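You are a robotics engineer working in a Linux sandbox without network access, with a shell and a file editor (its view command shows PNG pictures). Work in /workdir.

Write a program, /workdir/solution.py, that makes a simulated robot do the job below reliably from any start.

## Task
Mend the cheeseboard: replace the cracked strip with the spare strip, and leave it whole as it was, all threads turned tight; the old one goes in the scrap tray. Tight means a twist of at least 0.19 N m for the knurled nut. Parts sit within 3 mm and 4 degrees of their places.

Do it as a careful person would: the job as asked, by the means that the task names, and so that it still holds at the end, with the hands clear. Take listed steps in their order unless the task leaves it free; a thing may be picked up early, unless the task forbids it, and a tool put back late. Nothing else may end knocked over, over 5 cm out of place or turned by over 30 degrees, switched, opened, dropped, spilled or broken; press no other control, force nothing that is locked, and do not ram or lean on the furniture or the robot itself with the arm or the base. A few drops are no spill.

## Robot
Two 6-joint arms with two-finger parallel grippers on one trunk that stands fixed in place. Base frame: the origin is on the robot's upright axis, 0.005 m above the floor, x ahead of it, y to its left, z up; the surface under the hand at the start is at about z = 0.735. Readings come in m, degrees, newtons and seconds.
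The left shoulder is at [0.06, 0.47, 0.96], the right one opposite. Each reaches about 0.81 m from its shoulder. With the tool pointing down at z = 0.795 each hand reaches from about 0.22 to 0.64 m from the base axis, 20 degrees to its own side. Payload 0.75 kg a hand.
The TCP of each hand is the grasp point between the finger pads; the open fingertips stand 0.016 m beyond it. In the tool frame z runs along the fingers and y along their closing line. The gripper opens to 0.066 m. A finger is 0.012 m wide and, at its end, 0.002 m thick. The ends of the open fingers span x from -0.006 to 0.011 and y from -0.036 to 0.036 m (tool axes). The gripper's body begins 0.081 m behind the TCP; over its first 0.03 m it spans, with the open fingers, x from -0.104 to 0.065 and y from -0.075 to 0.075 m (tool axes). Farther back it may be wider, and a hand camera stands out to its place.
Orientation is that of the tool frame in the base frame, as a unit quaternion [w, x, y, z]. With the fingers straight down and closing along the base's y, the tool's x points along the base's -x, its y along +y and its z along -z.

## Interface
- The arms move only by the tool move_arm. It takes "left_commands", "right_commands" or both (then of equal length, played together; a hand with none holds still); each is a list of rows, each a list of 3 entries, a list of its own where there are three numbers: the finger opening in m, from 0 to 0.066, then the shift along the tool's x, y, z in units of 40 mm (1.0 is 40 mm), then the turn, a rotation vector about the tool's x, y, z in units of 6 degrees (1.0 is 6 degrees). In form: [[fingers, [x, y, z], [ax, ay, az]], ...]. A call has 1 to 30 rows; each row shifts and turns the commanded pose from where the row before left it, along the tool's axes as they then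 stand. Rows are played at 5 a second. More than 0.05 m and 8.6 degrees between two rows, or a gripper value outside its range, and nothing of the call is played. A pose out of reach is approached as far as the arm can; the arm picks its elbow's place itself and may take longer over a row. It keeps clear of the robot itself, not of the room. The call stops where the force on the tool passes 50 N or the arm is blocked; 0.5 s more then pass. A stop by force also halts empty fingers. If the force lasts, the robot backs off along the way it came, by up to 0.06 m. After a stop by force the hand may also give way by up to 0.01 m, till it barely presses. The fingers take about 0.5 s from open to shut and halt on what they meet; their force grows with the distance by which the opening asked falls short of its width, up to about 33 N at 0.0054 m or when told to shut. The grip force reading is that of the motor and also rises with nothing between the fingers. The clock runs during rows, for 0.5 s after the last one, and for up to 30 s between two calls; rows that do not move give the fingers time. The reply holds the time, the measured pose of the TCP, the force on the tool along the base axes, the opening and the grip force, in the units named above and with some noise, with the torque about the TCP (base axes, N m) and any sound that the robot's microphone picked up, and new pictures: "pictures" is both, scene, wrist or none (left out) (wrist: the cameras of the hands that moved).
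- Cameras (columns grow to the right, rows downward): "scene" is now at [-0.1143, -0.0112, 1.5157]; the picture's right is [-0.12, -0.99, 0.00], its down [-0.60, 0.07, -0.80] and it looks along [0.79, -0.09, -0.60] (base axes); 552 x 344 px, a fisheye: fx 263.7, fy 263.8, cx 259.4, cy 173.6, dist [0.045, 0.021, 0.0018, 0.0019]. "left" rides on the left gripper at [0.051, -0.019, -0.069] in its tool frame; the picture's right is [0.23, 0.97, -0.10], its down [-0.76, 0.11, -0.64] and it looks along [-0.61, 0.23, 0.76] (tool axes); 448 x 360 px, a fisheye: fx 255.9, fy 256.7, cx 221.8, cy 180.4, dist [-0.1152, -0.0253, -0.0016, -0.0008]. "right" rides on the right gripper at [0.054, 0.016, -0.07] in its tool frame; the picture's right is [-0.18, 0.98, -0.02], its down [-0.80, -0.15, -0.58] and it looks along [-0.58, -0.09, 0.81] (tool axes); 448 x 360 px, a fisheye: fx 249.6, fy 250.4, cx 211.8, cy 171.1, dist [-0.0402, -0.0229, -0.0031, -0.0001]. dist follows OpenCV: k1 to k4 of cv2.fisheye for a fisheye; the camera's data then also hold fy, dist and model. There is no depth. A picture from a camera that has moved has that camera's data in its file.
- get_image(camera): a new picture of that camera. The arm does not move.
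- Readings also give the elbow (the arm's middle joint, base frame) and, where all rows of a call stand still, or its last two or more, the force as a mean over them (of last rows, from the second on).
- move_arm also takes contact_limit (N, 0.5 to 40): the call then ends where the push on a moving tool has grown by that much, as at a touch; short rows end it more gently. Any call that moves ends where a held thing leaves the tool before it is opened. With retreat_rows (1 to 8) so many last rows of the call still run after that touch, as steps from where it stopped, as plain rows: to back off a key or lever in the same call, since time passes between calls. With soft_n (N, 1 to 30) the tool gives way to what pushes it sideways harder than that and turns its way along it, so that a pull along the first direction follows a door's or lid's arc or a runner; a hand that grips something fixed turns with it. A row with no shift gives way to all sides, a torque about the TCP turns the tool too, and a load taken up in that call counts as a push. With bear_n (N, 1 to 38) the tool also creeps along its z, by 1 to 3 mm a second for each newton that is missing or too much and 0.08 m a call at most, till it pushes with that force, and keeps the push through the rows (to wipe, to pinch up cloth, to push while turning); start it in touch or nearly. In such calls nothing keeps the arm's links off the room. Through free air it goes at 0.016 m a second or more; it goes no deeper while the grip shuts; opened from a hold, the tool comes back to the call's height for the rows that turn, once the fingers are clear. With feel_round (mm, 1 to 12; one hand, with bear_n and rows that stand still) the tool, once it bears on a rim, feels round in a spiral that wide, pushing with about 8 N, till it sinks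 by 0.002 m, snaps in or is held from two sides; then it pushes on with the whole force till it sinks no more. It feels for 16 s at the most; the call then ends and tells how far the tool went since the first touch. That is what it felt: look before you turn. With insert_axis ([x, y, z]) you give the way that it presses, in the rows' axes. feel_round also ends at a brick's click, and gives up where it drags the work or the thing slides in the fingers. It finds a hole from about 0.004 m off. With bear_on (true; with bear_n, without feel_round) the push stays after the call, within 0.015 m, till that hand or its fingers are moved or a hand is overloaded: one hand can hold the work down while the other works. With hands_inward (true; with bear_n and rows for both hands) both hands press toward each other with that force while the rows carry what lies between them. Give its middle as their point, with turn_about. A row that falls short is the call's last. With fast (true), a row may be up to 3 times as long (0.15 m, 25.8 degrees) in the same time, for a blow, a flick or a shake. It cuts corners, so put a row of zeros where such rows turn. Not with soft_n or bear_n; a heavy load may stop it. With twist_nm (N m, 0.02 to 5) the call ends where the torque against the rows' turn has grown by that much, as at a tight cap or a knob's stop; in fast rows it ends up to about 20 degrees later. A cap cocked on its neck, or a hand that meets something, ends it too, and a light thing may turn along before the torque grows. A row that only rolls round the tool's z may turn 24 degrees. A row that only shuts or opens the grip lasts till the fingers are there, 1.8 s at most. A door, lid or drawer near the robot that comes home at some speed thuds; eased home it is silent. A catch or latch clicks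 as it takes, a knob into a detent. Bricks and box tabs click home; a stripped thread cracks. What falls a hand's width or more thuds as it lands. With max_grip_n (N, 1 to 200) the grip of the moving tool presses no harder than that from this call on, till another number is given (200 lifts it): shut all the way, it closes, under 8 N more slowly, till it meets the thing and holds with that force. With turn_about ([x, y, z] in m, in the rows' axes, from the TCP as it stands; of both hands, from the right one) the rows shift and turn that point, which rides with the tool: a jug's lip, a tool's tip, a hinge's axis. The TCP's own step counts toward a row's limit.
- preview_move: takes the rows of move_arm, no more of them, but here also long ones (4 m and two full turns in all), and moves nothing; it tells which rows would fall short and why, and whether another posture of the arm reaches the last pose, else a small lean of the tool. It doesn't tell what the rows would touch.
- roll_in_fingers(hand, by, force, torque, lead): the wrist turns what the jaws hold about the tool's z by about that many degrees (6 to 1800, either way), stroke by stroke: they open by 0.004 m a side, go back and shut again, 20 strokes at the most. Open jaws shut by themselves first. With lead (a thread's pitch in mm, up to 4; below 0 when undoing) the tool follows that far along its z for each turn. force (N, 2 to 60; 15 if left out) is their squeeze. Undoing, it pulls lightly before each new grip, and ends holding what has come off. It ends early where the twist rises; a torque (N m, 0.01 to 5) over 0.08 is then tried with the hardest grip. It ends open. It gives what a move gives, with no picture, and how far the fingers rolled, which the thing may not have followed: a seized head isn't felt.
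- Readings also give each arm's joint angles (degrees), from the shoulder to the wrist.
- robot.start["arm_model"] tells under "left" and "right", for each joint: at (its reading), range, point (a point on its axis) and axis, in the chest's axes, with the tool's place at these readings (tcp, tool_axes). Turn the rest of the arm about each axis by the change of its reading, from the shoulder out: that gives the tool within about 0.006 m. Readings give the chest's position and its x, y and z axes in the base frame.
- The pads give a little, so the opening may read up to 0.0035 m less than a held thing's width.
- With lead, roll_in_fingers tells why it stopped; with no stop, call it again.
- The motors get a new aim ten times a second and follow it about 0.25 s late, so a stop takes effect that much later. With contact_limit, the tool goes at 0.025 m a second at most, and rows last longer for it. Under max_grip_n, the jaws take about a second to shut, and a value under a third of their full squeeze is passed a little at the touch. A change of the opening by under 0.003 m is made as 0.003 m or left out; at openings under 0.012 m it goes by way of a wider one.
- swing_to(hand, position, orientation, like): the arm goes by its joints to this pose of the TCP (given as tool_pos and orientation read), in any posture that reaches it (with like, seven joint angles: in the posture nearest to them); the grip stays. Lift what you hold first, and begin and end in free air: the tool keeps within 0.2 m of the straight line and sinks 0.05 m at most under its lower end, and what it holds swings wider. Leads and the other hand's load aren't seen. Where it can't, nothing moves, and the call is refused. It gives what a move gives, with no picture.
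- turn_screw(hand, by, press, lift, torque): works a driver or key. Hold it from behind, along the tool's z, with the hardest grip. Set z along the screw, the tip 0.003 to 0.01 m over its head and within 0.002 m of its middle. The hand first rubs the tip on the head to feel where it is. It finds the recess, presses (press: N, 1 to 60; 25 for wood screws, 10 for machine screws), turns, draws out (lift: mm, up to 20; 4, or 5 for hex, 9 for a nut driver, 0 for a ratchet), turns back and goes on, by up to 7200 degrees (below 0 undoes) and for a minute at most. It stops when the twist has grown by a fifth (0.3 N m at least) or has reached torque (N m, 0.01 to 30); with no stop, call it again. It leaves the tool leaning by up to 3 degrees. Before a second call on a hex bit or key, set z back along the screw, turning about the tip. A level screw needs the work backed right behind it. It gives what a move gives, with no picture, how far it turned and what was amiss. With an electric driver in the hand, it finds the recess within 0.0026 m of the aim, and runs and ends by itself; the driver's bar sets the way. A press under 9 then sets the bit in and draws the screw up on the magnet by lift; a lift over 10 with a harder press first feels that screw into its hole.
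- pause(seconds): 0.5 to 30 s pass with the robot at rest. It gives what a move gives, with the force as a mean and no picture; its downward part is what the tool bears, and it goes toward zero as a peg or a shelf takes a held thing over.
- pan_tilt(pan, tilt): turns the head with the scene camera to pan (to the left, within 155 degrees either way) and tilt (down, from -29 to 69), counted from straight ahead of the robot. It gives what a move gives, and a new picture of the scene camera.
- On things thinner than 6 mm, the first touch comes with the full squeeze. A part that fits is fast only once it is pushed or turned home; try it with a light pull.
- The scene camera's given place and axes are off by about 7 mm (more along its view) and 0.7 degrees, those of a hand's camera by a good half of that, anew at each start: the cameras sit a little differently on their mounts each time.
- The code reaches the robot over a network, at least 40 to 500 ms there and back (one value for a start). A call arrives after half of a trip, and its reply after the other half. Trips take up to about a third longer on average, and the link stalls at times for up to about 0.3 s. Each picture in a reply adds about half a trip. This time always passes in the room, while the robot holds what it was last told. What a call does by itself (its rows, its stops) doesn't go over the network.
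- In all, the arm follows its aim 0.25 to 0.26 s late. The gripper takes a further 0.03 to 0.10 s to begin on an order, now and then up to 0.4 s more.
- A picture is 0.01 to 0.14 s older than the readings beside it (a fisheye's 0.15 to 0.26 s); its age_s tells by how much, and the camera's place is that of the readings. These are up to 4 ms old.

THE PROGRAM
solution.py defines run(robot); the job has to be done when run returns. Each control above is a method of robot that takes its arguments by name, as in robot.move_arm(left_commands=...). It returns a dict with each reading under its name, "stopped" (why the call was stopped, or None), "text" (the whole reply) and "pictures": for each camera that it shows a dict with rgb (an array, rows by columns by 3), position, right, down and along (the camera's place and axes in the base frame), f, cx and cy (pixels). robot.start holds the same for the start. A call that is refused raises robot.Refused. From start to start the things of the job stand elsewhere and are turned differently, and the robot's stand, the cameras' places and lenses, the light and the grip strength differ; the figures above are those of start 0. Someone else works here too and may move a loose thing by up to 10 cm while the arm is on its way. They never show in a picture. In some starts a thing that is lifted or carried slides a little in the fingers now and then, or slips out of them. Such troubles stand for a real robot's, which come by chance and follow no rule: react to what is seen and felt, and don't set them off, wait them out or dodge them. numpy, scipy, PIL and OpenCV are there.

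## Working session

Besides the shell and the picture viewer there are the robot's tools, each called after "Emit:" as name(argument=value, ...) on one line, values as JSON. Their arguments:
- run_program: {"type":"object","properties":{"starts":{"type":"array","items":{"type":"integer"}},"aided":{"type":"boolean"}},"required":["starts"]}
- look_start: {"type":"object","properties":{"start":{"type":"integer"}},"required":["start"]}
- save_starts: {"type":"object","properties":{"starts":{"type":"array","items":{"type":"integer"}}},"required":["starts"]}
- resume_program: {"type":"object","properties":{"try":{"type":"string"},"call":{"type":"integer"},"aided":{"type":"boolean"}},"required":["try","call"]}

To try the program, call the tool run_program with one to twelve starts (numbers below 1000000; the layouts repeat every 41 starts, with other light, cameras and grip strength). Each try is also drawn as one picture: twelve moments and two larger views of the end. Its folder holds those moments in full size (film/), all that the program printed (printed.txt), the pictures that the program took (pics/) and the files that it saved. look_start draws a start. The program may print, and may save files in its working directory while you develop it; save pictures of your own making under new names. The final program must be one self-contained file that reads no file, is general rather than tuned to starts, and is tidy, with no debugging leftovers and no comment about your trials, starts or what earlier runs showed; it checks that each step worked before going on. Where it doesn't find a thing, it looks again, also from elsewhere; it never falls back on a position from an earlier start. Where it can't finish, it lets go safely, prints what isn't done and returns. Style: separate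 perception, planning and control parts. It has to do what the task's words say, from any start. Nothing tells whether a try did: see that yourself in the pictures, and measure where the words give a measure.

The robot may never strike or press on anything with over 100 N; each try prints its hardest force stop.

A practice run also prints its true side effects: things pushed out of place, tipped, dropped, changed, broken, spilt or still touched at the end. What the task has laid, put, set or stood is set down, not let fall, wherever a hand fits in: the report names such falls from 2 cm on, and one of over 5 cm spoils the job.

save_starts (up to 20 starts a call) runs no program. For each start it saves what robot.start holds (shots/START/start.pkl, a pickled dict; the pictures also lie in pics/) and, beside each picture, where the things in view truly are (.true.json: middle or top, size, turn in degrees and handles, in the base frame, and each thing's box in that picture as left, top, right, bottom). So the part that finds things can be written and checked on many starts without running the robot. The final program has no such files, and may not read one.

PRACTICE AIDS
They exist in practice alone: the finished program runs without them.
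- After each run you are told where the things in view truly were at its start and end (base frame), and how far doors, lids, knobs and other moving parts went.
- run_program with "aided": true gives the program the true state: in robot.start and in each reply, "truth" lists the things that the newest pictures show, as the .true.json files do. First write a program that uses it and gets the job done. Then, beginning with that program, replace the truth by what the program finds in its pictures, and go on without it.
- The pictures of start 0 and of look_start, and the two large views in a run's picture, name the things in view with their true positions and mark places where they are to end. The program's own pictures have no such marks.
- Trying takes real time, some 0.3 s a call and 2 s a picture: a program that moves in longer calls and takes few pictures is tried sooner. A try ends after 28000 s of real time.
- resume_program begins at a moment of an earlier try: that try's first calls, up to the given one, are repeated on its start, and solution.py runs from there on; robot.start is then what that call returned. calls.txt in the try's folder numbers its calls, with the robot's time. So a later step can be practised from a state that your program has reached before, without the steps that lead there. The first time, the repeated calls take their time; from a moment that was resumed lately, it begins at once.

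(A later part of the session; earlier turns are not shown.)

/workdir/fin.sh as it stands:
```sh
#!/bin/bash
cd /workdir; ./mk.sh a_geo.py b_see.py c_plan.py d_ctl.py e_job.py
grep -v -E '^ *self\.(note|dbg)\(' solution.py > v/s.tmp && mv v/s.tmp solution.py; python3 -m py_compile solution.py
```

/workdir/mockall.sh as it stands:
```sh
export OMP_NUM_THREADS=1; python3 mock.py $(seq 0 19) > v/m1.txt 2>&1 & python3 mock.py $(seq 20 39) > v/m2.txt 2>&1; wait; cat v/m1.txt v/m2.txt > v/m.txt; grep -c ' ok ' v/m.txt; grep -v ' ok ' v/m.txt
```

```bash
cd /workdir && sed -n 480,950p src/b_see.py
```

```text
        mixed = ((np.abs(gap[:, 0] * along[i, 1] - gap[:, 1] * along[i, 0]) < 2.2)
                 & (np.abs((along[i] * along[j]).sum(1)) > 0.9)
                 & (np.linalg.norm(np.cross(points[j] - points[i], ways[i]), axis=1) > 13 * MM))
        keep = np.delete(keep, np.r_[i[mixed], j[mixed]])
        rows = np.vstack(edges)
        return {name: rows[keep[owner[keep] == name]] for name in names}

    def drawn(self, picture, outline):
        """Base frame points, pixel places and pixel normals of an outline."""
        back = inverse(self.pose(picture.camera + " lens"))
        points, ways = [], []
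        for name, rows in outline.items():
            T = self.pose(name)
            points.append(apply(T, rows[:, :3] * (self.scale if name in self.things else 1)))
            ways.append(rows[:, 3:] @ T[:3, :3].T)
        points, ways = np.vstack(points), np.vstack(ways)
        uv = picture.project(apply(back, points))
        along = unit(picture.project(apply(back, points + 1e-4 * ways)) - uv)
        return points, uv, along[:, ::-1] * (-1, 1)

    def slopes(self, picture, outline):
        """How each outline point moves in the picture with each entry of the state."""
        lens = picture.camera + " lens"
        back, lens_twists = inverse(self.pose(lens)), self.twists(lens)
        points, uv, _ = self.drawn(picture, outline)
        per_metre = np.stack([picture.project(apply(back, points + 1e-6 * e)) - uv for e in np.eye(3)], 2) / 1e-6
        per_twist = np.concatenate([per_metre, np.cross(points[:, None], per_metre)], 2)
        out, first = [], 0
        for name, rows in outline.items():
            own = slice(first, first + len(rows))
            first += len(rows)
            out.append(per_twist[own] @ (self.twists(name) - lens_twists))
            if name in self.things:
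                growth = rows[:, :3] @ self.pose(name)[:3, :3].T
                out[-1][:, :, self.index["scale"][0]] += (per_metre[own] * growth[:, None]).sum(2)
        return np.vstack(out)

    def root(self):
        """A matrix that turns unit normal draws into likely errors of the state."""
        values, vectors = np.linalg.eigh(self.cov)
        return (vectors * np.sqrt(np.maximum(values, 0)))[:, values > 1e-13]

    def rough_fit(self, picture, outline, root, wide):
        """Search the likely errors at random for the one that lays the outline on most edges."""
        _, uv, normal = self.drawn(picture, outline)
        moves = self.slopes(picture, outline) @ root
        some = slice(None, None, max(1, len(uv) // 160))
        uv, normal, moves = uv[some], normal[some], moves[some]
        _, sizes, modes = np.linalg.svd(np.einsum("nk,nkm->nm", normal, moves), full_matrices=False)
        sizes = sizes / np.sqrt(len(uv))
        if sizes[0] < 1.5:
            return np.zeros(root.shape[1])
        modes, sizes = modes[sizes > 0.5], sizes[sizes > 0.5]
        moves = (moves @ modes.T).reshape(-1, len(modes))
        wanted = doubled(normal).ravel()
        field = picture.edge_field()
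        fields = [cv2.GaussianBlur(field, (0, 0), b) * b for b in np.geomspace(np.clip(sizes[0] / 3, 1, 4), 1, 9)]
        random, results = np.random.default_rng(0), []
        for wide in (False, True, True, True) if wide else (False,):
            middle, cov = np.zeros(len(modes)), np.diag(np.where(wide, 1.5, np.minimum(1.5, (2 / sizes) ** 2)))
            for blurred in fields if wide else fields[-4:]:
                draws = random.multivariate_normal(middle, cov, 700)
                found = sample(blurred, uv + (draws @ moves.T).reshape(len(draws), -1, 2))
                score = found.reshape(len(draws), -1) @ wanted / len(uv) - 0.003 * (draws ** 2).sum(1)
                best = draws[np.argsort(-score)[:30]]
                middle, cov = best.mean(0), np.atleast_2d(np.cov(best.T)) * 1.4
            results.append((score.max(), middle))
        return max(results, key=lambda r: r[0])[1] @ modes

    def fit(self, picture, outline_of, wide=True):
        """Update the state from one picture."""
        prior, root = self.mean.copy(), self.root()
        outline = outline_of()
        if sum(map(len, outline.values())) < 10:
            return
        error, count = self.rough_fit(picture, outline, root, wide), root.shape[1]
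        for gates in ((4, 4, 3, 3, 2, 2), (2, 1.5, 1.5, 1.2, 1.2)):
            self.mean = prior + root @ error
            outline = max(outline_of(), outline, key=lambda o: sum(map(len, o.values())) >= 10)
            _, uv, normal = self.drawn(picture, outline)
            slope = np.einsum("nk,nkm->nm", normal, self.slopes(picture, outline)) @ root
            slope = np.hstack([slope, self.SHARED_NOISE * picture.warps(uv, normal)])
            offsets, sizes = picture.edges_near(uv, normal, 2 * gates[0])
            origin = error = np.pad(error, (0, slope.shape[1] - count))
            rows = np.arange(len(uv))
            for gate in gates:
                miss = offsets - (slope @ (error - origin))[:, None]
                choice = (np.sqrt(sizes) * np.exp(-0.5 * (miss / gate) ** 2)).argmax(1)
                miss, size = miss[rows, choice], sizes[rows, choice]
                weight = size ** 2 / (size ** 2 + 100) / (1 + (miss / (0.6 * gate)) ** 2) ** 2 / self.EDGE_NOISE ** 2
                stiffness = slope.T * weight @ slope + np.eye(len(error))
                error = error + np.linalg.solve(stiffness, slope.T * weight @ miss - error)
            error = error[:count]
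        self.mean = prior + root @ error
        self.cov = root @ np.linalg.inv(stiffness)[:count, :count] @ root.T

    def fit_fingers(self, picture):
        """Find how a hand's camera sits from the outline of its own fingers."""
        side = picture.camera
        rows = finger_edges(self.opening[side])

        def outline_of():
            return {side: rows[picture.shows(self.drawn(picture, {side: rows})[1])]}

        self.fit(picture, outline_of)

    def admit(self, picture):
        """Make a new picture ready for use."""
        camera = picture.camera
        if camera in self.links:
            self.fade_wobble(camera)
            picture.mask_fingers(inverse(self.pose(camera + " lens")) @ self.pose(camera), self.opening[camera])
        else:
            self.mount[camera] = picture.stated
        picture.usable[picture.covered_by([(self.pose(camera + " lens"), OWN_BASE)])] = 0

    def fade_wobble(self, side):
        """An arm's unexplained error is renewed as the arm travels."""
        kept = np.exp(-np.linalg.norm(self.q[side] - self.q_seen[side]) / 1.0 - 0.01)
        self.fade(side + " wobble", kept, self.WOBBLE)
        self.loosen(side + " zero", np.full(6, 0.05 * DEG) * np.sqrt(1 - kept ** 2))
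        self.q_seen[side] = self.q[side]

    def observe(self, picture, names=None, wide=True):
        if self.known:
            self.fit(picture, lambda: self.outline(picture, names or self.known), wide)

    def support(self, picture, name, least=25):
        """How well a picture bears out the edges of a thing and its riders, up to one; nan if too few are in view."""
        outline = self.outline(picture, self.group(name))
        if sum(map(len, outline.values())) < least:
            return np.nan
        _, uv, normal = self.drawn(picture, outline)
        found = sample(picture.edge_field(), uv[:, None] + np.array([-0.7, 0, 0.7])[:, None] * normal[:, None])
        return (found.mean(1) * balanced(normal)).sum()


class World(Filter):
    """The bench with the things of the job, and the search for those whose place isn't known."""

    LOOSE = "tray", "cradle", "spare", "mat"
    TILE = 0.16
    SLIDE = np.array([0.3 * MM, 0.05 * MM, 1 * MM, 0.15 * DEG, 1 * DEG, 0.2 * DEG])
    PLAY, LEAN = spread(0.8, 0.2, 0.02, 0.35), np.array([0, 0, 0, 0.5 * DEG, 0, 0])
    SURE, FAIR, LEAST, POOR = 0.48, 0.4, 0.34, 0.22

    def __init__(self, start):
        super().__init__(start)
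        for name in self.LOOSE:
            self.put(name, "bench", turn(z=-np.pi / 2), spread())
        self.put("board", "cradle", np.eye(4), spread(0.3, 0.2, 0.05, 0.1))
        for name in ("cracked", "maple", "handle", "near nut", "far nut"):
            self.put(name, "board", np.eye(4), spread(0.2, 0.5 if name.endswith("nut") else 0.2, 0, 0.1), SEAT[name])
        self.lost, self.upset, self.trusted, self.mistaken = set(self.LOOSE), set(), set(), []

    def seat(self, name):
        return self.pose("board") @ shift(*np.array(SEAT[name]) * self.scale)

    def off_seat(self, name):
        return (inverse(self.seat(name)) @ self.pose(name))[:3, 3]

    def middle(self, name):
        return apply(self.pose(name), bounds_of(name).mean(0) * self.scale)

    def distance(self, name, point):
        """The level distance from a thing's middle to a point."""
        return np.linalg.norm((self.middle(name) - point)[:2])

    def face(self, name):
        return int(np.argmax(np.array(FACES)[:, 2, :3] @ self.pose(name)[2, :3]))

    def place(self, name):
        face = self.face(name)
        return self.middle(name), heading(self.pose(name) @ FACES[face].T), face

    def ground(self, point):
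        """What lies under a point."""
        for name in LEVEL:
            if name == "bench" or np.all(
                    np.abs(apply(inverse(self.pose(name)), point)[:2]) < bounds_of(name)[1, :2] * self.scale):
                return name

    def is_fitted(self, name):
        return self.things[name].parent == "board"

    def loose_parts(self):
        return [name for name in HEIGHT if self.things[name].parent == "bench"]

    def overlap(self, name):
        """How far a part has to rise from its seat to leave the rods."""
        return (ROD_TOP - SEAT[name][2] + HEIGHT[name]) * self.scale

    def lay(self, name, point, yaw, face, sd):
        """Note that a thing rests with its middle over a point. Its x axis is taken to point rightward."""
        level = LEVEL[self.ground(point)] if name in HEIGHT else 0.0
        if np.sin(yaw) > 0 and face != ON_END:
            yaw, face = yaw + np.pi, -face % 4
        self.put(name, "bench", shift(*point[:2]) @ turn(z=yaw) @ lying(name, face, self.scale),
                 (sd.reshape(2, 3) @ np.abs(FACES[face][:3, :3])).ravel(), (0, 0, level))

    def put_on_rods(self, name, rise=0.0):
        sd = spread(0.1, 0.5) if name.endswith("nut") else spread(0.6, 0.3, 0.05, 0.4)
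        self.put(name, "board", shift(z=np.clip(rise, 0, THREAD * self.scale)), sd, SEAT[name])

    def lose(self, name, last=None):
        """Note that all that is known of a thing is roughly where it was."""
        self.lay(name, *(last or self).place(name), spread(15, 0, 0, 4))
        self.lost.add(name)

    def miss(self, name):
        """Note that a thing is not where it was left. A part may then also have toppled."""
        self.lose(name)
        self.upset |= HEIGHT.keys() & {name}

    def is_on_rods(self, name, margin):
        """Whether a part is in line with the rods and at most that far above their ends."""
        x, y, z = self.off_seat(name)
        return np.hypot(x, y) < 8 * MM and z < self.overlap(name) + margin

    def drop(self, name):
        """Note that a part has left the fingers. One that the rods still guide falls back into its seat."""
        if self.is_on_rods(name, -2 * MM):
            self.put_on_rods(name, self.off_seat(name)[2] * name.endswith("nut"))
        else:
            self.miss(name)

    def is_buried(self, name):
        """Whether a part's place runs through another thing."""
        low, high = bounds_of(name)
        core = apply(self.sized(name), Block(low + 5 * MM, high - 5 * MM).lines[:, :3])
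        others = [] if self.is_fitted(name) else set(self.known) - {name, "mat"}
        inside = {other: apply(np.linalg.inv(self.sized(other)), core) for other in others}
        return any(solid.hides(points + 0.1 * MM, points).any()
                   for other, points in inside.items() for solid in self.things[other].solids)

    def is_bare(self, picture, name):
        """Whether a picture shows the colour of the mat where a part should be."""
        low, high = bounds_of(name)
        back = inverse(self.pose(picture.camera + " lens"))
        part = picture.project(apply(back @ self.sized(name), Block(low + 5 * MM, high - 5 * MM).lines[:, :3]))
        mat = picture.project(apply(back @ self.sized("mat"), np.mgrid[-13:14, -13:14, 1:2].reshape(3, -1).T * 10 * MM))
        part, mat = (sample(picture.smooth + 3, uv)[picture.shows(uv)] for uv in (part, mat))
        if self.ground(self.middle(name)) != "mat" or len(mat) < 100 or not len(part):
            return False
        warmth = mat[:, 0] / mat[:, 1]
        usual = np.median(mat[warmth <= np.median(warmth)], axis=0)
        return np.mean((unit(part) @ unit(usual) > np.cos(3 * DEG)) & (part[:, 1] < 1.3 * usual[1])) > 0.35

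    def is_false(self, picture, name):
        """Whether a part cannot be where its edges seem to be."""
        if name.endswith("nut") and any(self.distance(name, point) < 8 * MM for point in self.mistaken):
            return True
        return name in HEIGHT and (self.is_buried(name) or self.is_bare(picture, name))

    def template(self, name, eye):
        """The edges of a thing and its riders that show from a point in its frame."""
        frames = {rider: inverse(self.pose(name)) @ self.sized(rider) for rider in self.group(name)}
        solids = [(T, np.linalg.inv(T), solid) for rider, T in frames.items() for solid in self.things[rider].solids]
        edges = [(T, solid.edges(apply(back, eye))) for T, back, solid in solids]
        rows = np.vstack([np.hstack([apply(T, e[:, :3]), e[:, 3:] @ T[:3, :3].T]) for T, e in edges])
        rows = rows[::1 + len(rows) // 330]
        for _, back, solid in solids:
            rows = rows[~solid.hides(apply(back, eye), apply(back, rows[:, :3]))]
        return rows

    def colour_map(self, picture, name):
        """How well each pixel suits a thing's colour, and which pixels no other part covers."""
        back = inverse(self.pose(picture.camera + " lens"))
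        free = ~picture.covered_by((np.linalg.inv(back @ self.sized(other)), solid) for other in self.known
                                   if other in (*HEIGHT, "board") for solid in self.things[other].solids)
        bench = picture.project(apply(back @ self.pose("bench"), np.mgrid[0.25:0.6:0.02, -0.3:0.6:0.02, :1].reshape(3, -1).T))
        suits = picture.likeness(name, bench[picture.shows(bench)])
        return np.where(free * picture.usable, suits, 0.5).astype(np.float32), free

    def candidates(self, picture, name, face, tiles):
        """Places at which a thing's edges and colour suit the picture, the best first, with the colour's share."""
        back, blur = inverse(self.pose(picture.camera + " lens")), 1.5 if picture.camera == "scene" else 2.5
        colours, free = self.colour_map(picture, name)
        field = cv2.GaussianBlur(picture.edge_field() * free[..., None], (0, 0), blur) * blur
        span, found = 45 if name in ("cradle", "mat") else 90, []
        for tile in tiles:
            middle = np.array([*tile, self["bench"][0] + (MAT_TOP / 2 if name in HEIGHT else 0)])
            step = 1.3 * blur * np.linalg.norm(apply(back, middle)) / picture.focal[0]
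            grid = np.arange(-self.TILE / 2, self.TILE / 2, max(step, 3 * MM))
            shifts = np.array(list(itertools.product(grid, grid, [0])))
            moves = (shifts @ back[:3, :3].T)[:, None]
            for yaw in (np.arange(-span, span, (15 if face else 180) if name.endswith("nut") else 3) - 89) * DEG:
                T = back @ shift(*middle) @ turn(z=yaw) @ lying(name, face, self.scale)
                rows = self.template(name, inverse(T)[:3, 3])
                points = apply(T, rows[:, :3])
                inner = 0.85 * points[::1 + len(points) // 24] + 0.15 * points.mean(0)
                colour = sample(colours, picture.project(inner + moves)).mean(1)
                some = np.flatnonzero(colour > (0.55 if name in ("mat", "tray") else 0.3))
                if len(some):
                    along = unit(picture.project(points + 1e-4 * rows[:, 3:] @ T[:3, :3].T) - picture.project(points))
                    edges = sample(field, picture.project(points + moves[some])).reshape(len(some), -1)
                    weight = colour[some] ** (2 if name == "mat" else 0.5)
                    score = edges @ balanced(along[:, ::-1] * (-1, 1)).ravel() * weight
                    best = score.argmax()
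                    found.append((score[best], weight[best], middle + shifts[some[best]], yaw, face))
        found.sort(key=lambda entry: -entry[0])
        return [entry[1:] for entry in found[:5] if entry[0] > 0.75 * found[0][0]]

    def guesses(self, picture, name, tiles):
        """Copies of the estimate with a lost thing in one likely place each, and how much each is favoured."""
        upset, nut = name in self.upset, name.endswith("nut")
        if upset and self.is_on_rods(name, 0):
            trial = self.fork()
            trial.put_on_rods(name, THREAD * nut)
            yield trial, 1.0
        places = [place for face in range((4 if nut else 2) if upset else 1)
                  for place in self.candidates(picture, name, face, tiles)]
        most = max((place[0] for place in places), default=1.0)
        if picture.camera != "scene":
            places.append((0.9 * most, *self.place(name)))
        if picture.camera != "scene" and nut:
            places += [(0.9 * most, apply(self.sized("board"), (x * MM, 0, 0)), 0, 0) for x in (-99, -50, -25, 0, 25, 50, 99)]
        sd = spread(10, 3, 2 if upset else 1, 8 if nut else 2) if name in HEIGHT else spread(20, 0, 0, 3)
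        for weight, point, yaw, face in places:
            trial = self.fork()
            trial.lay(name, point, yaw, face, sd)
            yield trial, weight / most * (1 - 0.05 * bool(face) - 0.5 * upset * self.distance(name, point))

    def find(self, picture, name, tiles, needed):
        """Search some tiles of the bench for a lost thing; give the best score and the estimate that has it."""
        best, nut = (0.0, None), name.endswith("nut")
        for trial, favour in self.guesses(picture, name, tiles):
            trial.observe(picture, trial.group(name), wide=picture.camera != "scene")
            in_view = picture.shows(trial.drawn(picture, {name: Block(*bounds_of(name)).lines})[1]).mean()
            support = trial.support(picture, name) * min(1, 2 * in_view)
            if support > needed - 0.08 * nut and support * favour > best[0] and not trial.is_false(picture, name):
                best = support * favour, trial
        return best

    def spot(self, picture, needed):
        """Search a picture of the whole bench for the lost things; tell which ones now have a rough place.

        The mat hardly shows from so far away, so it is taken to be somewhere under the spare strip.
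        """
        trial = self.fork()
        trial.admit(picture)
        trial.observe(picture)
        tiles = list(itertools.product(np.arange(0.27, 0.65, self.TILE), np.arange(-0.42, 0.6, self.TILE)))
        for name in [name for name in self.things if name in self.lost - {"mat"}]:
            trial = trial.find(picture, name, tiles, needed)[1] or trial
        if "mat" in self.lost and "spare" in self.lost - trial.lost:
            trial.lay("mat", *trial.place("spare")[:2], 0, spread())
        spotted = self.lost - trial.lost
        for name in [name for name in self.things if name in spotted]:
            self.lose(name, trial)
        return spotted

    def doubt_neighbours(self, picture, name):
        """A part that has moved may have pushed others. Give all the parts near it that are not in their places."""
        trial = self.fork()
        trial.observe(picture)
        near = [other for other in self.loose_parts() if self.distance(other, self.middle(name)) < 0.22]
        for other in near:
            if other not in self.lost and trial.support(picture, other) < self.FAIR:
                self.miss(other)
        return [other for other in near if other in self.lost]

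    def search(self, picture, name, needed):
        """Search a hand's picture for a lost thing round its last place; tell whether it was found."""
        self.admit(picture)
        last = {other: self.middle(other) for other in (self.doubt_neighbours(picture, name) if name in self.upset else [name])}
        tiles = np.array(list(itertools.product((-0.5, 0.5), repeat=2))) * self.TILE
        while finds := [self.find(picture, other, last[other][:2] + tiles, needed) for other in last if other in self.lost]:
            _, trial = max(finds, key=lambda found: found[0])
            if trial is None:
                break
            self.adopt(trial)
        self.trusted |= {other for other in last.keys() - self.lost if self.distance(other, last[other]) < 5 * MM}
        return name not in self.lost

    def needs_close_look(self, name):
        """Whether a part has been found again, but from too far away to tell which way up it is."""
        return name in self.upset - self.lost and (name.endswith("nut") or name == "handle" and self.face(name) % 2)

    def tell_face(self, name, sights):
        """Find how a part rests from some readings with close pictures; tell whether they show it at all.

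        A nut that is upside down also has the edges of an upright one, so that face is given a lead.
        """
        results, nut, (point, yaw, _) = [], name.endswith("nut"), self.place(name)
        for face, yaw in [(0, 0), (2, 0), *((1, k * 30 * DEG) for k in range(12))] if nut else [(1, yaw), (3, yaw)]:
            trial, supports = self.fork(), []
            trial.lay(name, point, yaw, face, spread(4, 1, 1, 15 if nut else 2))
            for reply, picture in sights:
                trial.read(reply)
                trial.admit(picture)
                trial.observe(picture, [other for other in trial.known if other != name])
                trial.observe(picture, [name])
                supports.append(trial.support(picture, name))
            results.append((np.nan_to_num(supports, nan=self.POOR).mean(), face, trial))
            self.dbg(face, yaw, supports, trial)
        support, _, trial = max(results, key=lambda result: result[0] + 0.1 * (result[1] == 2))
        if support < self.LEAST:
            self.mistaken.append(self.middle(name))
            return False
        self.adopt(trial)
        self.upset.discard(name)
        self.trusted.add(name)
        return True

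    def drift(self):
        """Allow for the small shifts that any loose thing may have made since the last picture."""
        self.loosen("scale", [0.0005])
        self.loosen("bench", [0.1 * MM])
        for name, thing in self.things.items():
            if thing.parent == "bench":
                self.loosen(name, spread(0.3, 0, 0, 0.07))
            elif thing.parent in self.links:
                self.loosen(name, self.SLIDE)

    def jog_board(self):
        """Allow for the board's play in the cradle."""
        self.fade("board", 0.87, self.PLAY)

    def likeliest(self, picture, held):
        """The estimate after a picture, with a larger slide of the held part if that explains it better."""
        plain = self.fork()
        if held and self.is_on_rods(held, 0):
            plain.loosen("board", self.LEAN)
        slid = plain.fork()
        plain.observe(picture)
        if held is None:
            return plain
        slid.loosen(held, 5 * self.SLIDE)
        slid.observe(picture, [held])
        slid.observe(picture)
        return slid if slid.support(picture, held) > plain.support(picture, held) + 0.05 else plain

    def rise_under_pull(self, picture, name):
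        """How far a held nut is above its seat, in a picture in which the board may hang from it."""
        trial = self.fork()
        trial.loosen("board", spread(0.7, 4, 1.3, 0.3))
        trial.admit(picture)
        trial.observe(picture)
        return trial.off_seat(name)[2]

    def is_borne_out(self, picture, name, needed):
        """Whether a picture shows a thing in its place or, as is then noted, just beside it."""
        if not self.support(picture, name, 45) < needed:
            return True
        trial = self.fork()
        trial.lay(name, *self.place(name), spread(4, 2, 0.5, 1.5) if name in HEIGHT else spread(4, 0, 0, 1.5))
        trial.observe(picture, trial.group(name))
        if trial.support(picture, name) > max(self.SURE, self.support(picture, name) + 0.1):
            self.adopt(trial)
            return True
        return name in self.trusted

    def take_in(self, picture, held, targets=None):
        """Take in a hand's picture.

        Given a list of targets, make sure that these are in their places and nothing near by is plainly gone.
        """
        self.admit(picture)
        self.drift()
        trial, hand = self.likeliest(picture, held), self.pose(picture.camera)[:3, 3]
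        near = [name for name in self.known if targets is not None and self.things[name].parent == "bench"
                and (name in targets or self.distance(name, hand) < 0.16)]
        gone = [name for name in near if not trial.is_borne_out(picture, name, self.SURE if name in targets else self.POOR)]
        for name in gone:
            self.miss(name)
        if gone:
            raise Trouble(f"the {gone[0]} is not seen in its place")
        self.adopt(trial)
        self.fade("board", 1.0 * (self.LEAN == 0), 0)
```

```bash
cd /workdir && timeout 560 bash mockall.sh
```

```text
40
```

```bash
cd /workdir && ./fin.sh && wc -l solution.py && awk 'length>130' solution.py | wc -l && awk 'length>120' solution.py | wc -l; python3 -m pyflakes solution.py 2>&1 | head; grep -n -i "note(\|dbg\|truth\|open(" solution.py | head; cp solution.py v/final_a.py
```

```text
2105 solution.py
0
13
python3.13: No module named pyflakes
```

Emit:
run_program(starts=[40,123,127,137,143,147,156,158,159,160,162,132], aided=false)

```text
start 40: the program ran to its end; ended at 1392 s after 581 calls; force stops 0; side effects: none; picture: runs/039_start40/film.png
truly, at the start (base frame, m): rod strip middle [0.423, 0.18, 0.842], turned -86.0 degrees; padauk board strip middle [0.423, 0.18, 0.784], turned -86.0 degrees; maple board strip middle [0.423, 0.18, 0.804], turned -86.0 degrees; spare strip middle [0.461, 0.479, 0.763], turned -86.0 degrees; maple board strip middle [0.423, 0.18, 0.869], turned -86.0 degrees; handle strip middle [0.423, 0.18, 0.904], turned -86.0 degrees; knurled nut middle [0.418, 0.254, 0.933], turned -86.0 degrees; knurled nut middle [0.428, 0.106, 0.933], turned -86.0 degrees; cracked strip middle [0.423, 0.18, 0.837], turned -86.0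 degrees; scrap tray top [0.397, -0.178, 0.738], turned -98.0 degrees; scrap tray middle [0.397, -0.178, 0.754], turned -98.0 degrees; board cradle middle [0.423, 0.18, 0.751], turned -86.0 degrees
truly, at the end (base frame, m): rod strip middle [0.423, 0.18, 0.842], turned -86.0 degrees; padauk board strip middle [0.422, 0.18, 0.784], turned -86.0 degrees; maple board strip middle [0.422, 0.18, 0.804], turned -86.0 degrees; spare strip middle [0.423, 0.18, 0.837], turned -86.0 degrees; maple board strip middle [0.423, 0.18, 0.869], turned -86.0 degrees; handle strip middle [0.423, 0.18, 0.904], turned -86.0 degrees; knurled nut middle [0.418, 0.254, 0.933], turned -103.0 degrees; knurled nut middle [0.428, 0.106, 0.933], turned -154.0 degrees; cracked strip middle [0.402, -0.179, 0.749], turned -97.0 degrees; scrap tray top [0.399, -0.179, 0.738], turned -97.0 degrees; scrap tray middle [0.399, -0.179, 0.754], turned -97.0 degrees; board cradle middle [0.423, 0.18, 0.751], turned -86.0 degrees; repair parts board middle [0.373, 0.472, 0.741], turned -86.0 degrees
Trying again, as the cracked slipped out.
The near nut is tight, at 0.34 N m.
The far nut is tight, at 0.34 N m.
The board is mended and the cracked strip is in the tray.

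start 123: the program ran to its end; ended at 1759 s after 866 calls; force stops 0; side effects: none; picture: runs/039_start123/film.png
truly, at the start (base frame, m): rod strip middle [0.503, 0.077, 0.838], turned -89.0 degrees; padauk board strip middle [0.503, 0.077, 0.783], turned -89.0 degrees; maple board strip middle [0.503, 0.077, 0.802], turned -89.0 degrees; spare strip middle [0.554, 0.373, 0.763], turned -89.0 degrees; maple board strip middle [0.503, 0.077, 0.864], turned -89.0 degrees; handle strip middle [0.503, 0.077, 0.897], turned -89.0 degrees; knurled nut middle [0.502, 0.148, 0.925], turned -89.0 degrees; knurled nut middle [0.504, 0.007, 0.925], turned -89.0 degrees; cracked strip middle [0.503, 0.077, 0.833], turned -89.0 degrees; scrap tray top [0.37, -0.196, 0.739], turned -96.0 degrees; scrap tray middle [0.37, -0.196, 0.754], turned -96.0 degrees; board cradle middle [0.503, 0.077, 0.751], turned -89.0 degrees
truly, at the end (base frame, m): rod strip middle [0.503, 0.077, 0.838], turned -89.0 degrees; padauk board strip middle [0.503, 0.077, 0.783], turned -89.0 degrees; maple board strip middle [0.503, 0.077, 0.802], turned -89.0 degrees; spare strip middle [0.504, 0.077, 0.833], turned -89.0 degrees; maple board strip middle [0.503, 0.077, 0.864], turned -89.0 degrees; handle strip middle [0.503, 0.077, 0.897], turned -89.0 degrees; knurled nut middle [0.503, 0.148, 0.925], turned 31.0 degrees; knurled nut middle [0.504, 0.006, 0.925], turned -75.0 degrees; cracked strip middle [0.369, -0.192, 0.758], turned -97.0 degrees; scrap tray top [0.37, -0.196, 0.739], turned -96.0 degrees; scrap tray middle [0.37, -0.196, 0.754], turned -96.0 degrees; repair parts board middle [0.469, 0.372, 0.742], turned -89.0 degrees
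Trying again, as the maple is not seen in its place.
The near nut is tight, at 0.36 N m.
The far nut is tight, at 0.41 N m.
The board is mended and the cracked strip is in the tray.

start 127: the program ran to its end; ended at 1641 s after 835 calls; force stops 0; side effects: none; picture: runs/039_start127/film.png
truly, at the start (base frame, m): rod strip middle [0.416, 0.019, 0.848], turned -90.0 degrees; padauk board strip middle [0.416, 0.019, 0.788], turned -90.0 degrees; maple board strip middle [0.416, 0.019, 0.809], turned -90.0 degrees; spare strip middle [0.479, 0.314, 0.766], turned -90.0 degrees; maple board strip middle [0.416, 0.019, 0.877], turned -90.0 degrees; handle strip middle [0.416, 0.019, 0.913], turned -90.0 degrees; knurled nut middle [0.416, 0.096, 0.944], turned -90.0 degrees; knurled nut middle [0.416, -0.059, 0.944], turned -90.0 degrees; cracked strip middle [0.416, 0.019, 0.843], turned -90.0 degrees; scrap tray top [0.379, -0.298, 0.74], turned -91.0 degrees; board cradle middle [0.416, 0.019, 0.753], turned -90.0 degrees; scrap tray middle [0.379, -0.298, 0.756], turned -91.0 degrees
truly, at the end (base frame, m): rod strip middle [0.416, 0.018, 0.848], turned -90.0 degrees; padauk board strip middle [0.416, 0.018, 0.788], turned -90.0 degrees; maple board strip middle [0.416, 0.018, 0.809], turned -90.0 degrees; spare strip middle [0.416, 0.018, 0.843], turned -90.0 degrees; maple board strip middle [0.416, 0.018, 0.877], turned -90.0 degrees; handle strip middle [0.416, 0.019, 0.913], turned -90.0 degrees; knurled nut middle [0.416, 0.096, 0.944], turned 16.0 degrees; knurled nut middle [0.416, -0.059, 0.944], turned 112.0 degrees; cracked strip middle [0.379, -0.293, 0.76], turned -91.0 degrees; scrap tray top [0.379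, -0.298, 0.74], turned -91.0 degrees; scrap tray middle [0.379, -0.298, 0.756], turned -91.0 degrees; repair parts board middle [0.382, 0.314, 0.743], turned -90.0 degrees
The near nut is tight, at 0.34 N m.
The far nut is tight, at 0.26 N m.
The board is mended and the cracked strip is in the tray.

start 137: the program ran to its end; ended at 1481 s after 611 calls; force stops 0; side effects: none; picture: runs/039_start137/film.png
truly, at the start (base frame, m): rod strip middle [0.38, 0.136, 0.853], turned -88.0 degrees; padauk board strip middle [0.38, 0.136, 0.794], turned -88.0 degrees; maple board strip middle [0.38, 0.136, 0.814], turned -88.0 degrees; spare strip middle [0.433, 0.433, 0.771], turned -88.0 degrees; maple board strip middle [0.38, 0.136, 0.882], turned -88.0 degrees; handle strip middle [0.38, 0.136, 0.918], turned -88.0 degrees; knurled nut middle [0.378, 0.213, 0.948], turned -88.0 degrees; knurled nut middle [0.382, 0.059, 0.948], turned -88.0 degrees; cracked strip middle [0.38, 0.136, 0.848], turned -88.0 degrees; scrap tray top [0.451, -0.165, 0.745], turned -96.0 degrees; board cradle middle [0.38, 0.136, 0.759], turned -88.0 degrees; scrap tray middle [0.451, -0.165, 0.762], turned -96.0 degrees; leaflet middle [0.627, 0.247, 0.874], turned -90.0 degrees; repair parts board middle [0.341, 0.43, 0.749], turned -88.0 degrees
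truly, at the end (base frame, m): rod strip middle [0.38, 0.136, 0.853], turned -88.0 degrees; padauk board strip middle [0.38, 0.136, 0.794], turned -88.0 degrees; maple board strip middle [0.38, 0.136, 0.814], turned -88.0 degrees; spare strip middle [0.38, 0.135, 0.848], turned -88.0 degrees; maple board strip middle [0.38, 0.135, 0.882], turned -88.0 degrees; handle strip middle [0.38, 0.135, 0.917], turned -88.0 degrees; knurled nut middle [0.378, 0.213, 0.948], turned 37.0 degrees; knurled nut middle [0.382, 0.059, 0.948], turned 134.0 degrees; cracked strip middle [0.451, -0.162, 0.766], turned -96.0 degrees; scrap tray top [0.451, -0.165, 0.745], turned -96.0 degrees; repair parts board middle [0.341, 0.43, 0.749], turned -88.0 degrees; board cradle middle [0.38, 0.136, 0.759], turned -88.0 degrees; scrap tray middle [0.451, -0.165, 0.762], turned -96.0 degrees
The near nut is tight, at 0.37 N m.
The far nut is tight, at 0.43 N m.
The board is mended and the cracked strip is in the tray.

start 143: the program ran to its end; ended at 1871 s after 872 calls; force stops 0; side effects: none; picture: runs/039_start143/film.png
truly, at the start (base frame, m): rod strip middle [0.442, 0.036, 0.841], turned -88.0 degrees; padauk board strip middle [0.442, 0.036, 0.785], turned -88.0 degrees; maple board strip middle [0.442, 0.036, 0.804], turned -88.0 degrees; spare strip middle [0.487, 0.333, 0.764], turned -88.0 degrees; maple board strip middle [0.442, 0.036, 0.868], turned -88.0 degrees; handle strip middle [0.442, 0.036, 0.902], turned -88.0 degrees; knurled nut middle [0.439, 0.108, 0.93], turned -88.0 degrees; knurled nut middle [0.445, -0.037, 0.93], turned -88.0 degrees; cracked strip middle [0.442, 0.036, 0.836], turned -88.0 degrees; scrap tray top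 [0.451, -0.255, 0.74], turned -82.0 degrees; board cradle middle [0.442, 0.036, 0.752], turned -88.0 degrees; scrap tray middle [0.451, -0.255, 0.755], turned -82.0 degrees; repair parts board middle [0.4, 0.329, 0.743], turned -88.0 degrees
truly, at the end (base frame, m): rod strip middle [0.442, 0.036, 0.841], turned -88.0 degrees; padauk board strip middle [0.442, 0.037, 0.785], turned -88.0 degrees; maple board strip middle [0.442, 0.037, 0.804], turned -88.0 degrees; spare strip middle [0.442, 0.036, 0.836], turned -88.0 degrees; maple board strip middle [0.442, 0.036, 0.868], turned -88.0 degrees; handle strip middle [0.442, 0.036, 0.902], turned -88.0 degrees; knurled nut middle [0.439, 0.109, 0.93], turned 86.0 degrees; knurled nut middle [0.445, -0.036, 0.93], turned -154.0 degrees; cracked strip middle [0.453, -0.254, 0.759], turned -83.0 degrees; scrap tray top [0.451, -0.255, 0.74], turned -82.0 degrees; repair parts board middle [0.401, 0.329, 0.743], turned -88.0 degrees; scrap tray middle [0.451, -0.255, 0.755], turned -82.0 degrees
The near nut is tight, at 0.46 N m.
Trying again, as the far nut does not catch the thread.
The far nut is tight, at 0.52 N m.
The board is mended and the cracked strip is in the tray.

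start 147: the program ran to its end; ended at 1948 s after 1009 calls; force stops 0; side effects: none; picture: runs/039_start147/film.png
truly, at the start (base frame, m): rod strip middle [0.456, 0.059, 0.846], turned -86.0 degrees; padauk board strip middle [0.456, 0.059, 0.786], turned -86.0 degrees; maple board strip middle [0.456, 0.059, 0.807], turned -86.0 degrees; spare strip middle [0.5, 0.357, 0.763], turned -86.0 degrees; maple board strip middle [0.456, 0.059, 0.875], turned -86.0 degrees; handle strip middle [0.456, 0.059, 0.912], turned -86.0 degrees; knurled nut middle [0.45, 0.137, 0.942], turned -86.0 degrees; knurled nut middle [0.461, -0.019, 0.942], turned -86.0 degrees; cracked strip middle [0.456, 0.059, 0.841], turned -86.0 degrees; scrap tray top [0.503, -0.262, 0.737], turned -85.0 degrees; board cradle middle [0.456, 0.059, 0.75], turned -86.0 degrees; scrap tray middle [0.503, -0.262, 0.754], turned -85.0 degrees
truly, at the end (base frame, m): rod strip middle [0.455, 0.059, 0.846], turned -86.0 degrees; padauk board strip middle [0.455, 0.059, 0.786], turned -86.0 degrees; maple board strip middle [0.456, 0.059, 0.807], turned -86.0 degrees; spare strip middle [0.455, 0.059, 0.841], turned -86.0 degrees; maple board strip middle [0.455, 0.059, 0.875], turned -86.0 degrees; handle strip middle [0.455, 0.059, 0.912], turned -86.0 degrees; knurled nut middle [0.451, 0.137, 0.942], turned 14.0 degrees; knurled nut middle [0.46, -0.019, 0.942], turned -148.0 degrees; cracked strip middle [0.503, -0.258, 0.758], turned -86.0 degrees; scrap tray top [0.503, -0.262, 0.737], turned -85.0 degrees; repair parts board middle [0.406, 0.351, 0.74], turned -86.0 degrees; scrap tray middle [0.503, -0.262, 0.754], turned -85.0 degrees
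The near nut is tight, at 0.37 N m.
Trying again, as the far nut does not catch the thread.
Trying again, as the far nut does not catch the thread.
The far nut is tight, at 0.41 N m.
The board is mended and the cracked strip is in the tray.

start 156: the program ran to its end; ended at 2376 s after 749 calls; force stops 0; side effects: striped nut2 was dropped, not set down; picture: runs/039_start156/film.png
truly, at the start (base frame, m): rod strip middle [0.479, 0.146, 0.845], turned -86.0 degrees; padauk board strip middle [0.479, 0.146, 0.784], turned -86.0 degrees; maple board strip middle [0.479, 0.146, 0.805], turned -86.0 degrees; spare strip middle [0.524, 0.445, 0.761], turned -86.0 degrees; maple board strip middle [0.479, 0.146, 0.874], turned -86.0 degrees; handle strip middle [0.479, 0.146, 0.911], turned -86.0 degrees; knurled nut middle [0.474, 0.225, 0.942], turned -86.0 degrees; knurled nut middle [0.484, 0.068, 0.942], turned -86.0 degrees; cracked strip middle [0.479, 0.146, 0.84], turned -86.0 degrees; scrap tray top [0.359, -0.12, 0.735], turned -82.0 degrees; scrap tray middle [0.359, -0.12, 0.752], turned -82.0 degrees; repair parts board middle [0.491, 0.455, 0.739], turned -99.0 degrees; board cradle middle [0.479, 0.146, 0.749], turned -86.0 degrees
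truly, at the end (base frame, m): rod strip middle [0.479, 0.146, 0.845], turned -86.0 degrees; padauk board strip middle [0.478, 0.146, 0.784], turned -86.0 degrees; maple board strip middle [0.478, 0.146, 0.805], turned -86.0 degrees; spare strip middle [0.524, 0.445, 0.761], turned -86.0 degrees; maple board strip middle [0.478, 0.146, 0.875], turned -86.0 degrees; handle strip middle [0.478, 0.146, 0.911], turned -86.0 degrees; knurled nut middle [0.481, 0.579, 0.748], turned 66.0 degrees; knurled nut middle [0.413, 0.025, 0.742], turned -48.0 degrees; cracked strip middle [0.478, 0.146, 0.84], turned -86.0 degrees; scrap tray top [0.352, -0.123, 0.735], turned -78.0 degrees; scrap tray middle [0.352, -0.123, 0.752], turned -78.0 degrees
Trying again, as the far nut slipped out.
Trying again, as cannot find the far nut.
Trying again, as cannot find the far nut.
Trying again, as cannot find the far nut.
Trying again, as cannot find the far nut.
Trying again, as cannot find the far nut.
Trying again, as cannot find the far nut.
Stopped, as cannot find the far nut. Not done: set aside (far nut), set aside (handle), set aside (maple), scrap (cracked), fit strip (spare), fit strip (maple), fit strip (handle), fit nut (near nut), fit nut (far nut), inspect (cracked).

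start 158: the program ran to its end; ended at 1434 s after 617 calls; force stops 0; side effects: none; picture: runs/039_start158/film.png
truly, at the start (base frame, m): rod strip middle [0.344, 0.127, 0.851], turned -88.0 degrees; padauk board strip middle [0.344, 0.127, 0.789], turned -88.0 degrees; maple board strip middle [0.344, 0.127, 0.81], turned -88.0 degrees; spare strip middle [0.4, 0.424, 0.765], turned -88.0 degrees; maple board strip middle [0.344, 0.127, 0.881], turned -88.0 degrees; handle strip middle [0.344, 0.127, 0.918], turned -88.0 degrees; knurled nut middle [0.341, 0.207, 0.949], turned -88.0 degrees; knurled nut middle [0.346, 0.047, 0.949], turned -88.0 degrees; cracked strip middle [0.344, 0.127, 0.845], turned -88.0 degrees; scrap tray top [0.392, -0.185, 0.738], turned -69.0 degrees; board cradle middle [0.344, 0.127, 0.752], turned -88.0 degrees; scrap tray middle [0.392, -0.185, 0.755], turned -69.0 degrees; leaflet middle [0.602, 0.22, 0.867], turned -96.0 degrees; repair parts board middle [0.304, 0.421, 0.742], turned -88.0 degrees
truly, at the end (base frame, m): rod strip middle [0.344, 0.128, 0.851], turned -88.0 degrees; padauk board strip middle [0.344, 0.128, 0.789], turned -88.0 degrees; maple board strip middle [0.344, 0.128, 0.81], turned -88.0 degrees; spare strip middle [0.344, 0.128, 0.845], turned -88.0 degrees; maple board strip middle [0.344, 0.127, 0.88], turned -88.0 degrees; handle strip middle [0.344, 0.128, 0.918], turned -88.0 degrees; knurled nut middle [0.341, 0.208, 0.949], turned 14.0 degrees; knurled nut middle [0.346, 0.047, 0.949], turned -66.0 degrees; cracked strip middle [0.393, -0.186, 0.76], turned -69.0 degrees; scrap tray top [0.392, -0.185, 0.738], turned -69.0 degrees; repair parts board middle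 [0.304, 0.421, 0.742], turned -88.0 degrees; scrap tray middle [0.392, -0.185, 0.755], turned -69.0 degrees; board cradle middle [0.344, 0.127, 0.752], turned -88.0 degrees; leaflet middle [0.602, 0.22, 0.867], turned -96.0 degrees
The near nut is tight, at 0.49 N m.
The far nut is tight, at 0.41 N m.
The board is mended and the cracked strip is in the tray.

start 159: the program ran to its end; ended at 1538 s after 763 calls; force stops 0; side effects: none; picture: runs/039_start159/film.png
truly, at the start (base frame, m): rod strip middle [0.482, 0.09, 0.841], turned -94.0 degrees; padauk board strip middle [0.482, 0.09, 0.783], turned -94.0 degrees; maple board strip middle [0.482, 0.09, 0.803], turned -94.0 degrees; spare strip middle [0.56, 0.381, 0.762], turned -94.0 degrees; maple board strip middle [0.482, 0.09, 0.869], turned -94.0 degrees; handle strip middle [0.482, 0.09, 0.904], turned -94.0 degrees; knurled nut middle [0.487, 0.165, 0.933], turned -94.0 degrees; knurled nut middle [0.478, 0.016, 0.933], turned -94.0 degrees; cracked strip middle [0.482, 0.09, 0.836], turned -94.0 degrees; scrap tray top [0.333, -0.21, 0.737], turned -100.0 degrees; board cradle middle [0.482, 0.09, 0.75], turned -94.0 degrees; scrap tray middle [0.333, -0.21, 0.753], turned -100.0 degrees; repair parts board middle [0.471, 0.387, 0.74], turned -94.0 degrees
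truly, at the end (base frame, m): rod strip middle [0.482, 0.091, 0.841], turned -94.0 degrees; padauk board strip middle [0.482, 0.091, 0.783], turned -94.0 degrees; maple board strip middle [0.482, 0.091, 0.803], turned -94.0 degrees; spare strip middle [0.482, 0.091, 0.836], turned -94.0 degrees; maple board strip middle [0.482, 0.09, 0.869], turned -94.0 degrees; handle strip middle [0.482, 0.09, 0.903], turned -94.0 degrees; knurled nut middle [0.487, 0.165, 0.933], turned 36.0 degrees; knurled nut middle [0.478, 0.016, 0.933], turned -65.0 degrees; cracked strip middle [0.335, -0.208, 0.757], turned -100.0 degrees; scrap tray top [0.333, -0.21, 0.737], turned -100.0 degrees; scrap tray middle [0.333, -0.21, 0.753], turned -100.0 degrees; repair parts board middle [0.471, 0.387, 0.74], turned -94.0 degrees
Trying again, as the near nut is not seen in its place.
The near nut is tight, at 0.33 N m.
The far nut is tight, at 0.34 N m.
The board is mended and the cracked strip is in the tray.

start 160: the program ran to its end; ended at 1965 s after 832 calls; force stops 0; side effects: none; picture: runs/039_start160/film.png
truly, at the start (base frame, m): rod strip middle [0.44, 0.058, 0.85], turned -85.0 degrees; padauk board strip middle [0.44, 0.058, 0.795], turned -85.0 degrees; maple board strip middle [0.44, 0.058, 0.814], turned -85.0 degrees; spare strip middle [0.466, 0.357, 0.774], turned -85.0 degrees; maple board strip middle [0.44, 0.058, 0.876], turned -85.0 degrees; handle strip middle [0.44, 0.058, 0.908], turned -85.0 degrees; knurled nut middle [0.433, 0.128, 0.936], turned -85.0 degrees; knurled nut middle [0.446, -0.012, 0.936], turned -85.0 degrees; cracked strip middle [0.44, 0.058, 0.845], turned -85.0 degrees; scrap tray top [0.375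, -0.268, 0.751], turned -94.0 degrees; scrap tray middle [0.375, -0.268, 0.766], turned -94.0 degrees; board cradle middle [0.44, 0.058, 0.763], turned -85.0 degrees
truly, at the end (base frame, m): rod strip middle [0.44, 0.058, 0.85], turned -85.0 degrees; padauk board strip middle [0.439, 0.058, 0.795], turned -85.0 degrees; maple board strip middle [0.439, 0.058, 0.814], turned -85.0 degrees; spare strip middle [0.439, 0.058, 0.845], turned -85.0 degrees; maple board strip middle [0.44, 0.058, 0.876], turned -85.0 degrees; handle strip middle [0.44, 0.059, 0.908], turned -85.0 degrees; knurled nut middle [0.433, 0.128, 0.936], turned 28.0 degrees; knurled nut middle [0.446, -0.012, 0.936], turned 38.0 degrees; cracked strip middle [0.377, -0.268, 0.77], turned -94.0 degrees; scrap tray top [0.375, -0.268, 0.751], turned -94.0 degrees; scrap tray middle [0.375, -0.268, 0.766], turned -94.0 degrees; repair parts board middle [0.419, 0.362, 0.754], turned -99.0 degrees
The near nut is tight, at 0.37 N m.
The far nut is tight, at 0.31 N m.
The board is mended and the cracked strip is in the tray.

start 162: the program ran to its end; ended at 1391 s after 563 calls; force stops 0; side effects: none; picture: runs/039_start162/film.png
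truly, at the start (base frame, m): rod strip middle [0.373, 0.111, 0.84], turned -90.0 degrees; padauk board strip middle [0.373, 0.111, 0.784], turned -90.0 degrees; maple board strip middle [0.373, 0.111, 0.804], turned -90.0 degrees; spare strip middle [0.428, 0.406, 0.764], turned -90.0 degrees; maple board strip middle [0.373, 0.111, 0.866], turned -90.0 degrees; handle strip middle [0.373, 0.111, 0.9], turned -90.0 degrees; knurled nut middle [0.373, 0.183, 0.928], turned -90.0 degrees; knurled nut middle [0.373, 0.04, 0.928], turned -90.0 degrees; cracked strip middle [0.373, 0.111, 0.835], turned -90.0 degrees; scrap tray top [0.452, -0.162, 0.74], turned -133.0 degrees; board cradle middle [0.373, 0.111, 0.752], turned -90.0 degrees; scrap tray middle [0.452, -0.162, 0.755], turned -133.0 degrees; repair parts board middle [0.342, 0.406, 0.743], turned -90.0 degrees; leaflet middle [0.638, 0.218, 0.869], turned -93.0 degrees
truly, at the end (base frame, m): rod strip middle [0.373, 0.11, 0.84], turned -90.0 degrees; padauk board strip middle [0.373, 0.111, 0.784], turned -90.0 degrees; maple board strip middle [0.373, 0.111, 0.804], turned -90.0 degrees; spare strip middle [0.372, 0.11, 0.835], turned -90.0 degrees; maple board strip middle [0.372, 0.11, 0.866], turned -90.0 degrees; handle strip middle [0.372, 0.11, 0.9], turned -90.0 degrees; knurled nut middle [0.373, 0.182, 0.928], turned 132.0 degrees; knurled nut middle [0.373, 0.039, 0.928], turned 56.0 degrees; cracked strip middle [0.452, -0.161, 0.759], turned -133.0 degrees; scrap tray top [0.452, -0.162, 0.74], turned -133.0 degrees; repair parts board middle [0.342, 0.406, 0.743], turned -90.0 degrees; board cradle middle [0.373, 0.111, 0.752], turned -90.0 degrees; scrap tray middle [0.452, -0.162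, 0.755], turned -133.0 degrees
The near nut is tight, at 0.39 N m.
The far nut is tight, at 0.40 N m.
The board is mended and the cracked strip is in the tray.

start 132: the program ran to its end; ended at 1489 s after 674 calls; force stops 0; side effects: none; picture: runs/039_start132/film.png
truly, at the start (base frame, m): rod strip middle [0.372, 0.09, 0.854], turned -88.0 degrees; padauk board strip middle [0.372, 0.09, 0.795], turned -88.0 degrees; maple board strip middle [0.372, 0.09, 0.815], turned -88.0 degrees; spare strip middle [0.425, 0.386, 0.772], turned -88.0 degrees; maple board strip middle [0.372, 0.09, 0.882], turned -88.0 degrees; handle strip middle [0.372, 0.09, 0.918], turned -88.0 degrees; knurled nut middle [0.37, 0.166, 0.948], turned -88.0 degrees; knurled nut middle [0.375, 0.013, 0.948], turned -88.0 degrees; cracked strip middle [0.372, 0.09, 0.849], turned -88.0 degrees; scrap tray top [0.35, -0.23, 0.747], turned -90.0 degrees; board cradle middle [0.372, 0.09, 0.76], turned -88.0 degrees; repair parts board middle [0.299, 0.395, 0.751], turned -82.0 degrees; scrap tray middle [0.35, -0.23, 0.763], turned -90.0 degrees; leaflet middle [0.582, 0.011, 0.876], turned -81.0 degrees
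truly, at the end (base frame, m): rod strip middle [0.372, 0.09, 0.854], turned -88.0 degrees; padauk board strip middle [0.372, 0.09, 0.795], turned -88.0 degrees; maple board strip middle [0.372, 0.09, 0.815], turned -88.0 degrees; spare strip middle [0.372, 0.09, 0.849], turned -88.0 degrees; maple board strip middle [0.372, 0.09, 0.882], turned -88.0 degrees; handle strip middle [0.372, 0.09, 0.918], turned -88.0 degrees; knurled nut middle [0.37, 0.166, 0.948], turned 178.0 degrees; knurled nut middle [0.374, 0.014, 0.948], turned -175.0 degrees; cracked strip middle [0.349, -0.227, 0.767], turned -89.0 degrees; scrap tray top [0.35, -0.23, 0.747], turned -90.0 degrees; scrap tray middle [0.35, -0.23, 0.763], turned -90.0 degrees; repair parts board middle [0.301, 0.395, 0.751], turned -82.0 degrees; board cradle middle [0.372, 0.09, 0.76], turned -88.0 degrees
Trying again, as the near nut slipped out.
The near nut is tight, at 0.34 N m.
The far nut is tight, at 0.37 N m.
The board is mended and the cracked strip is in the tray.
```

View /workdir/runs/039_start156/film.png

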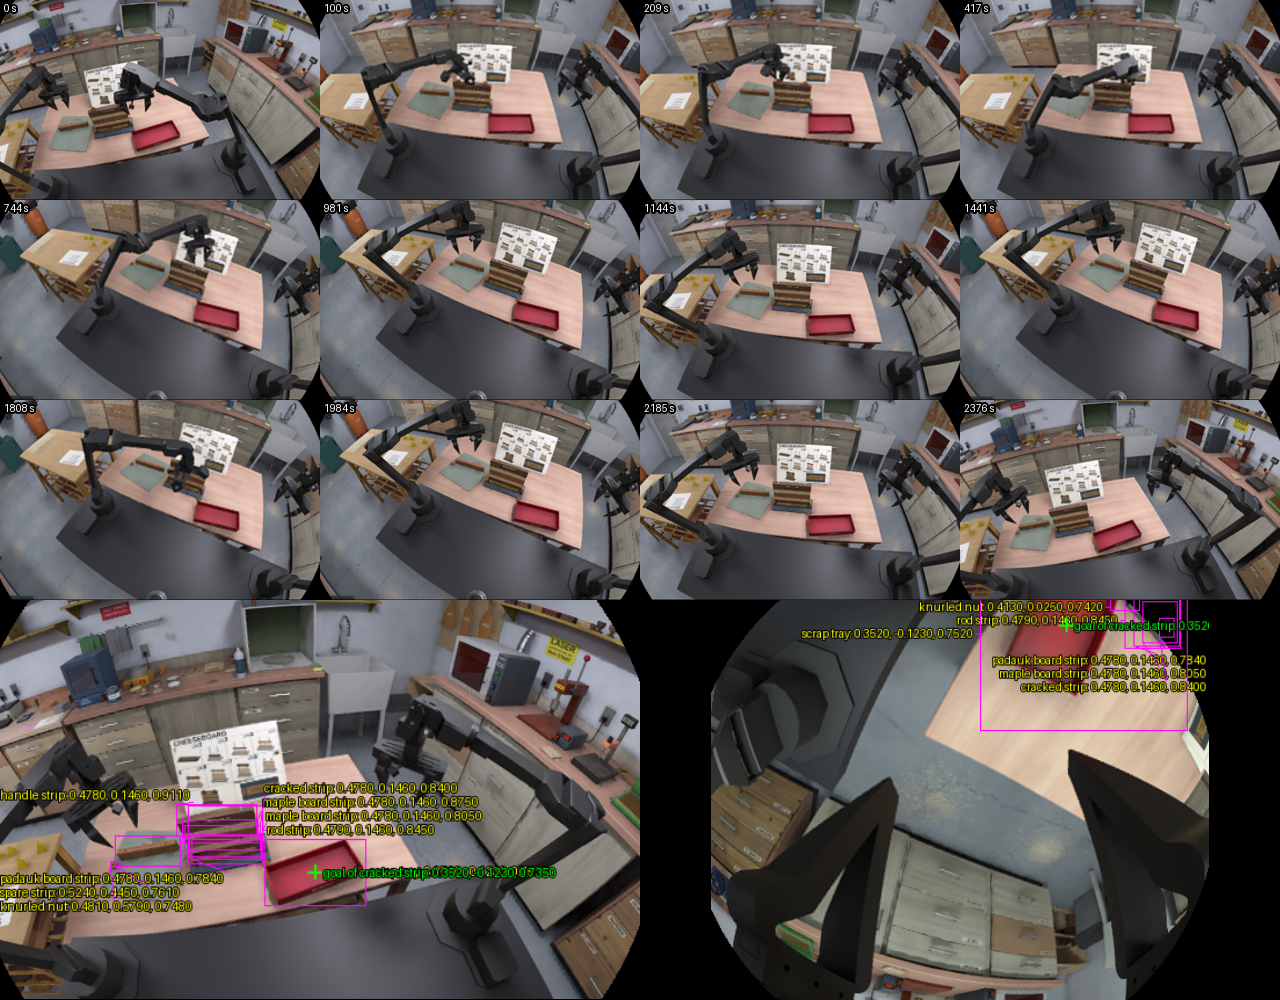

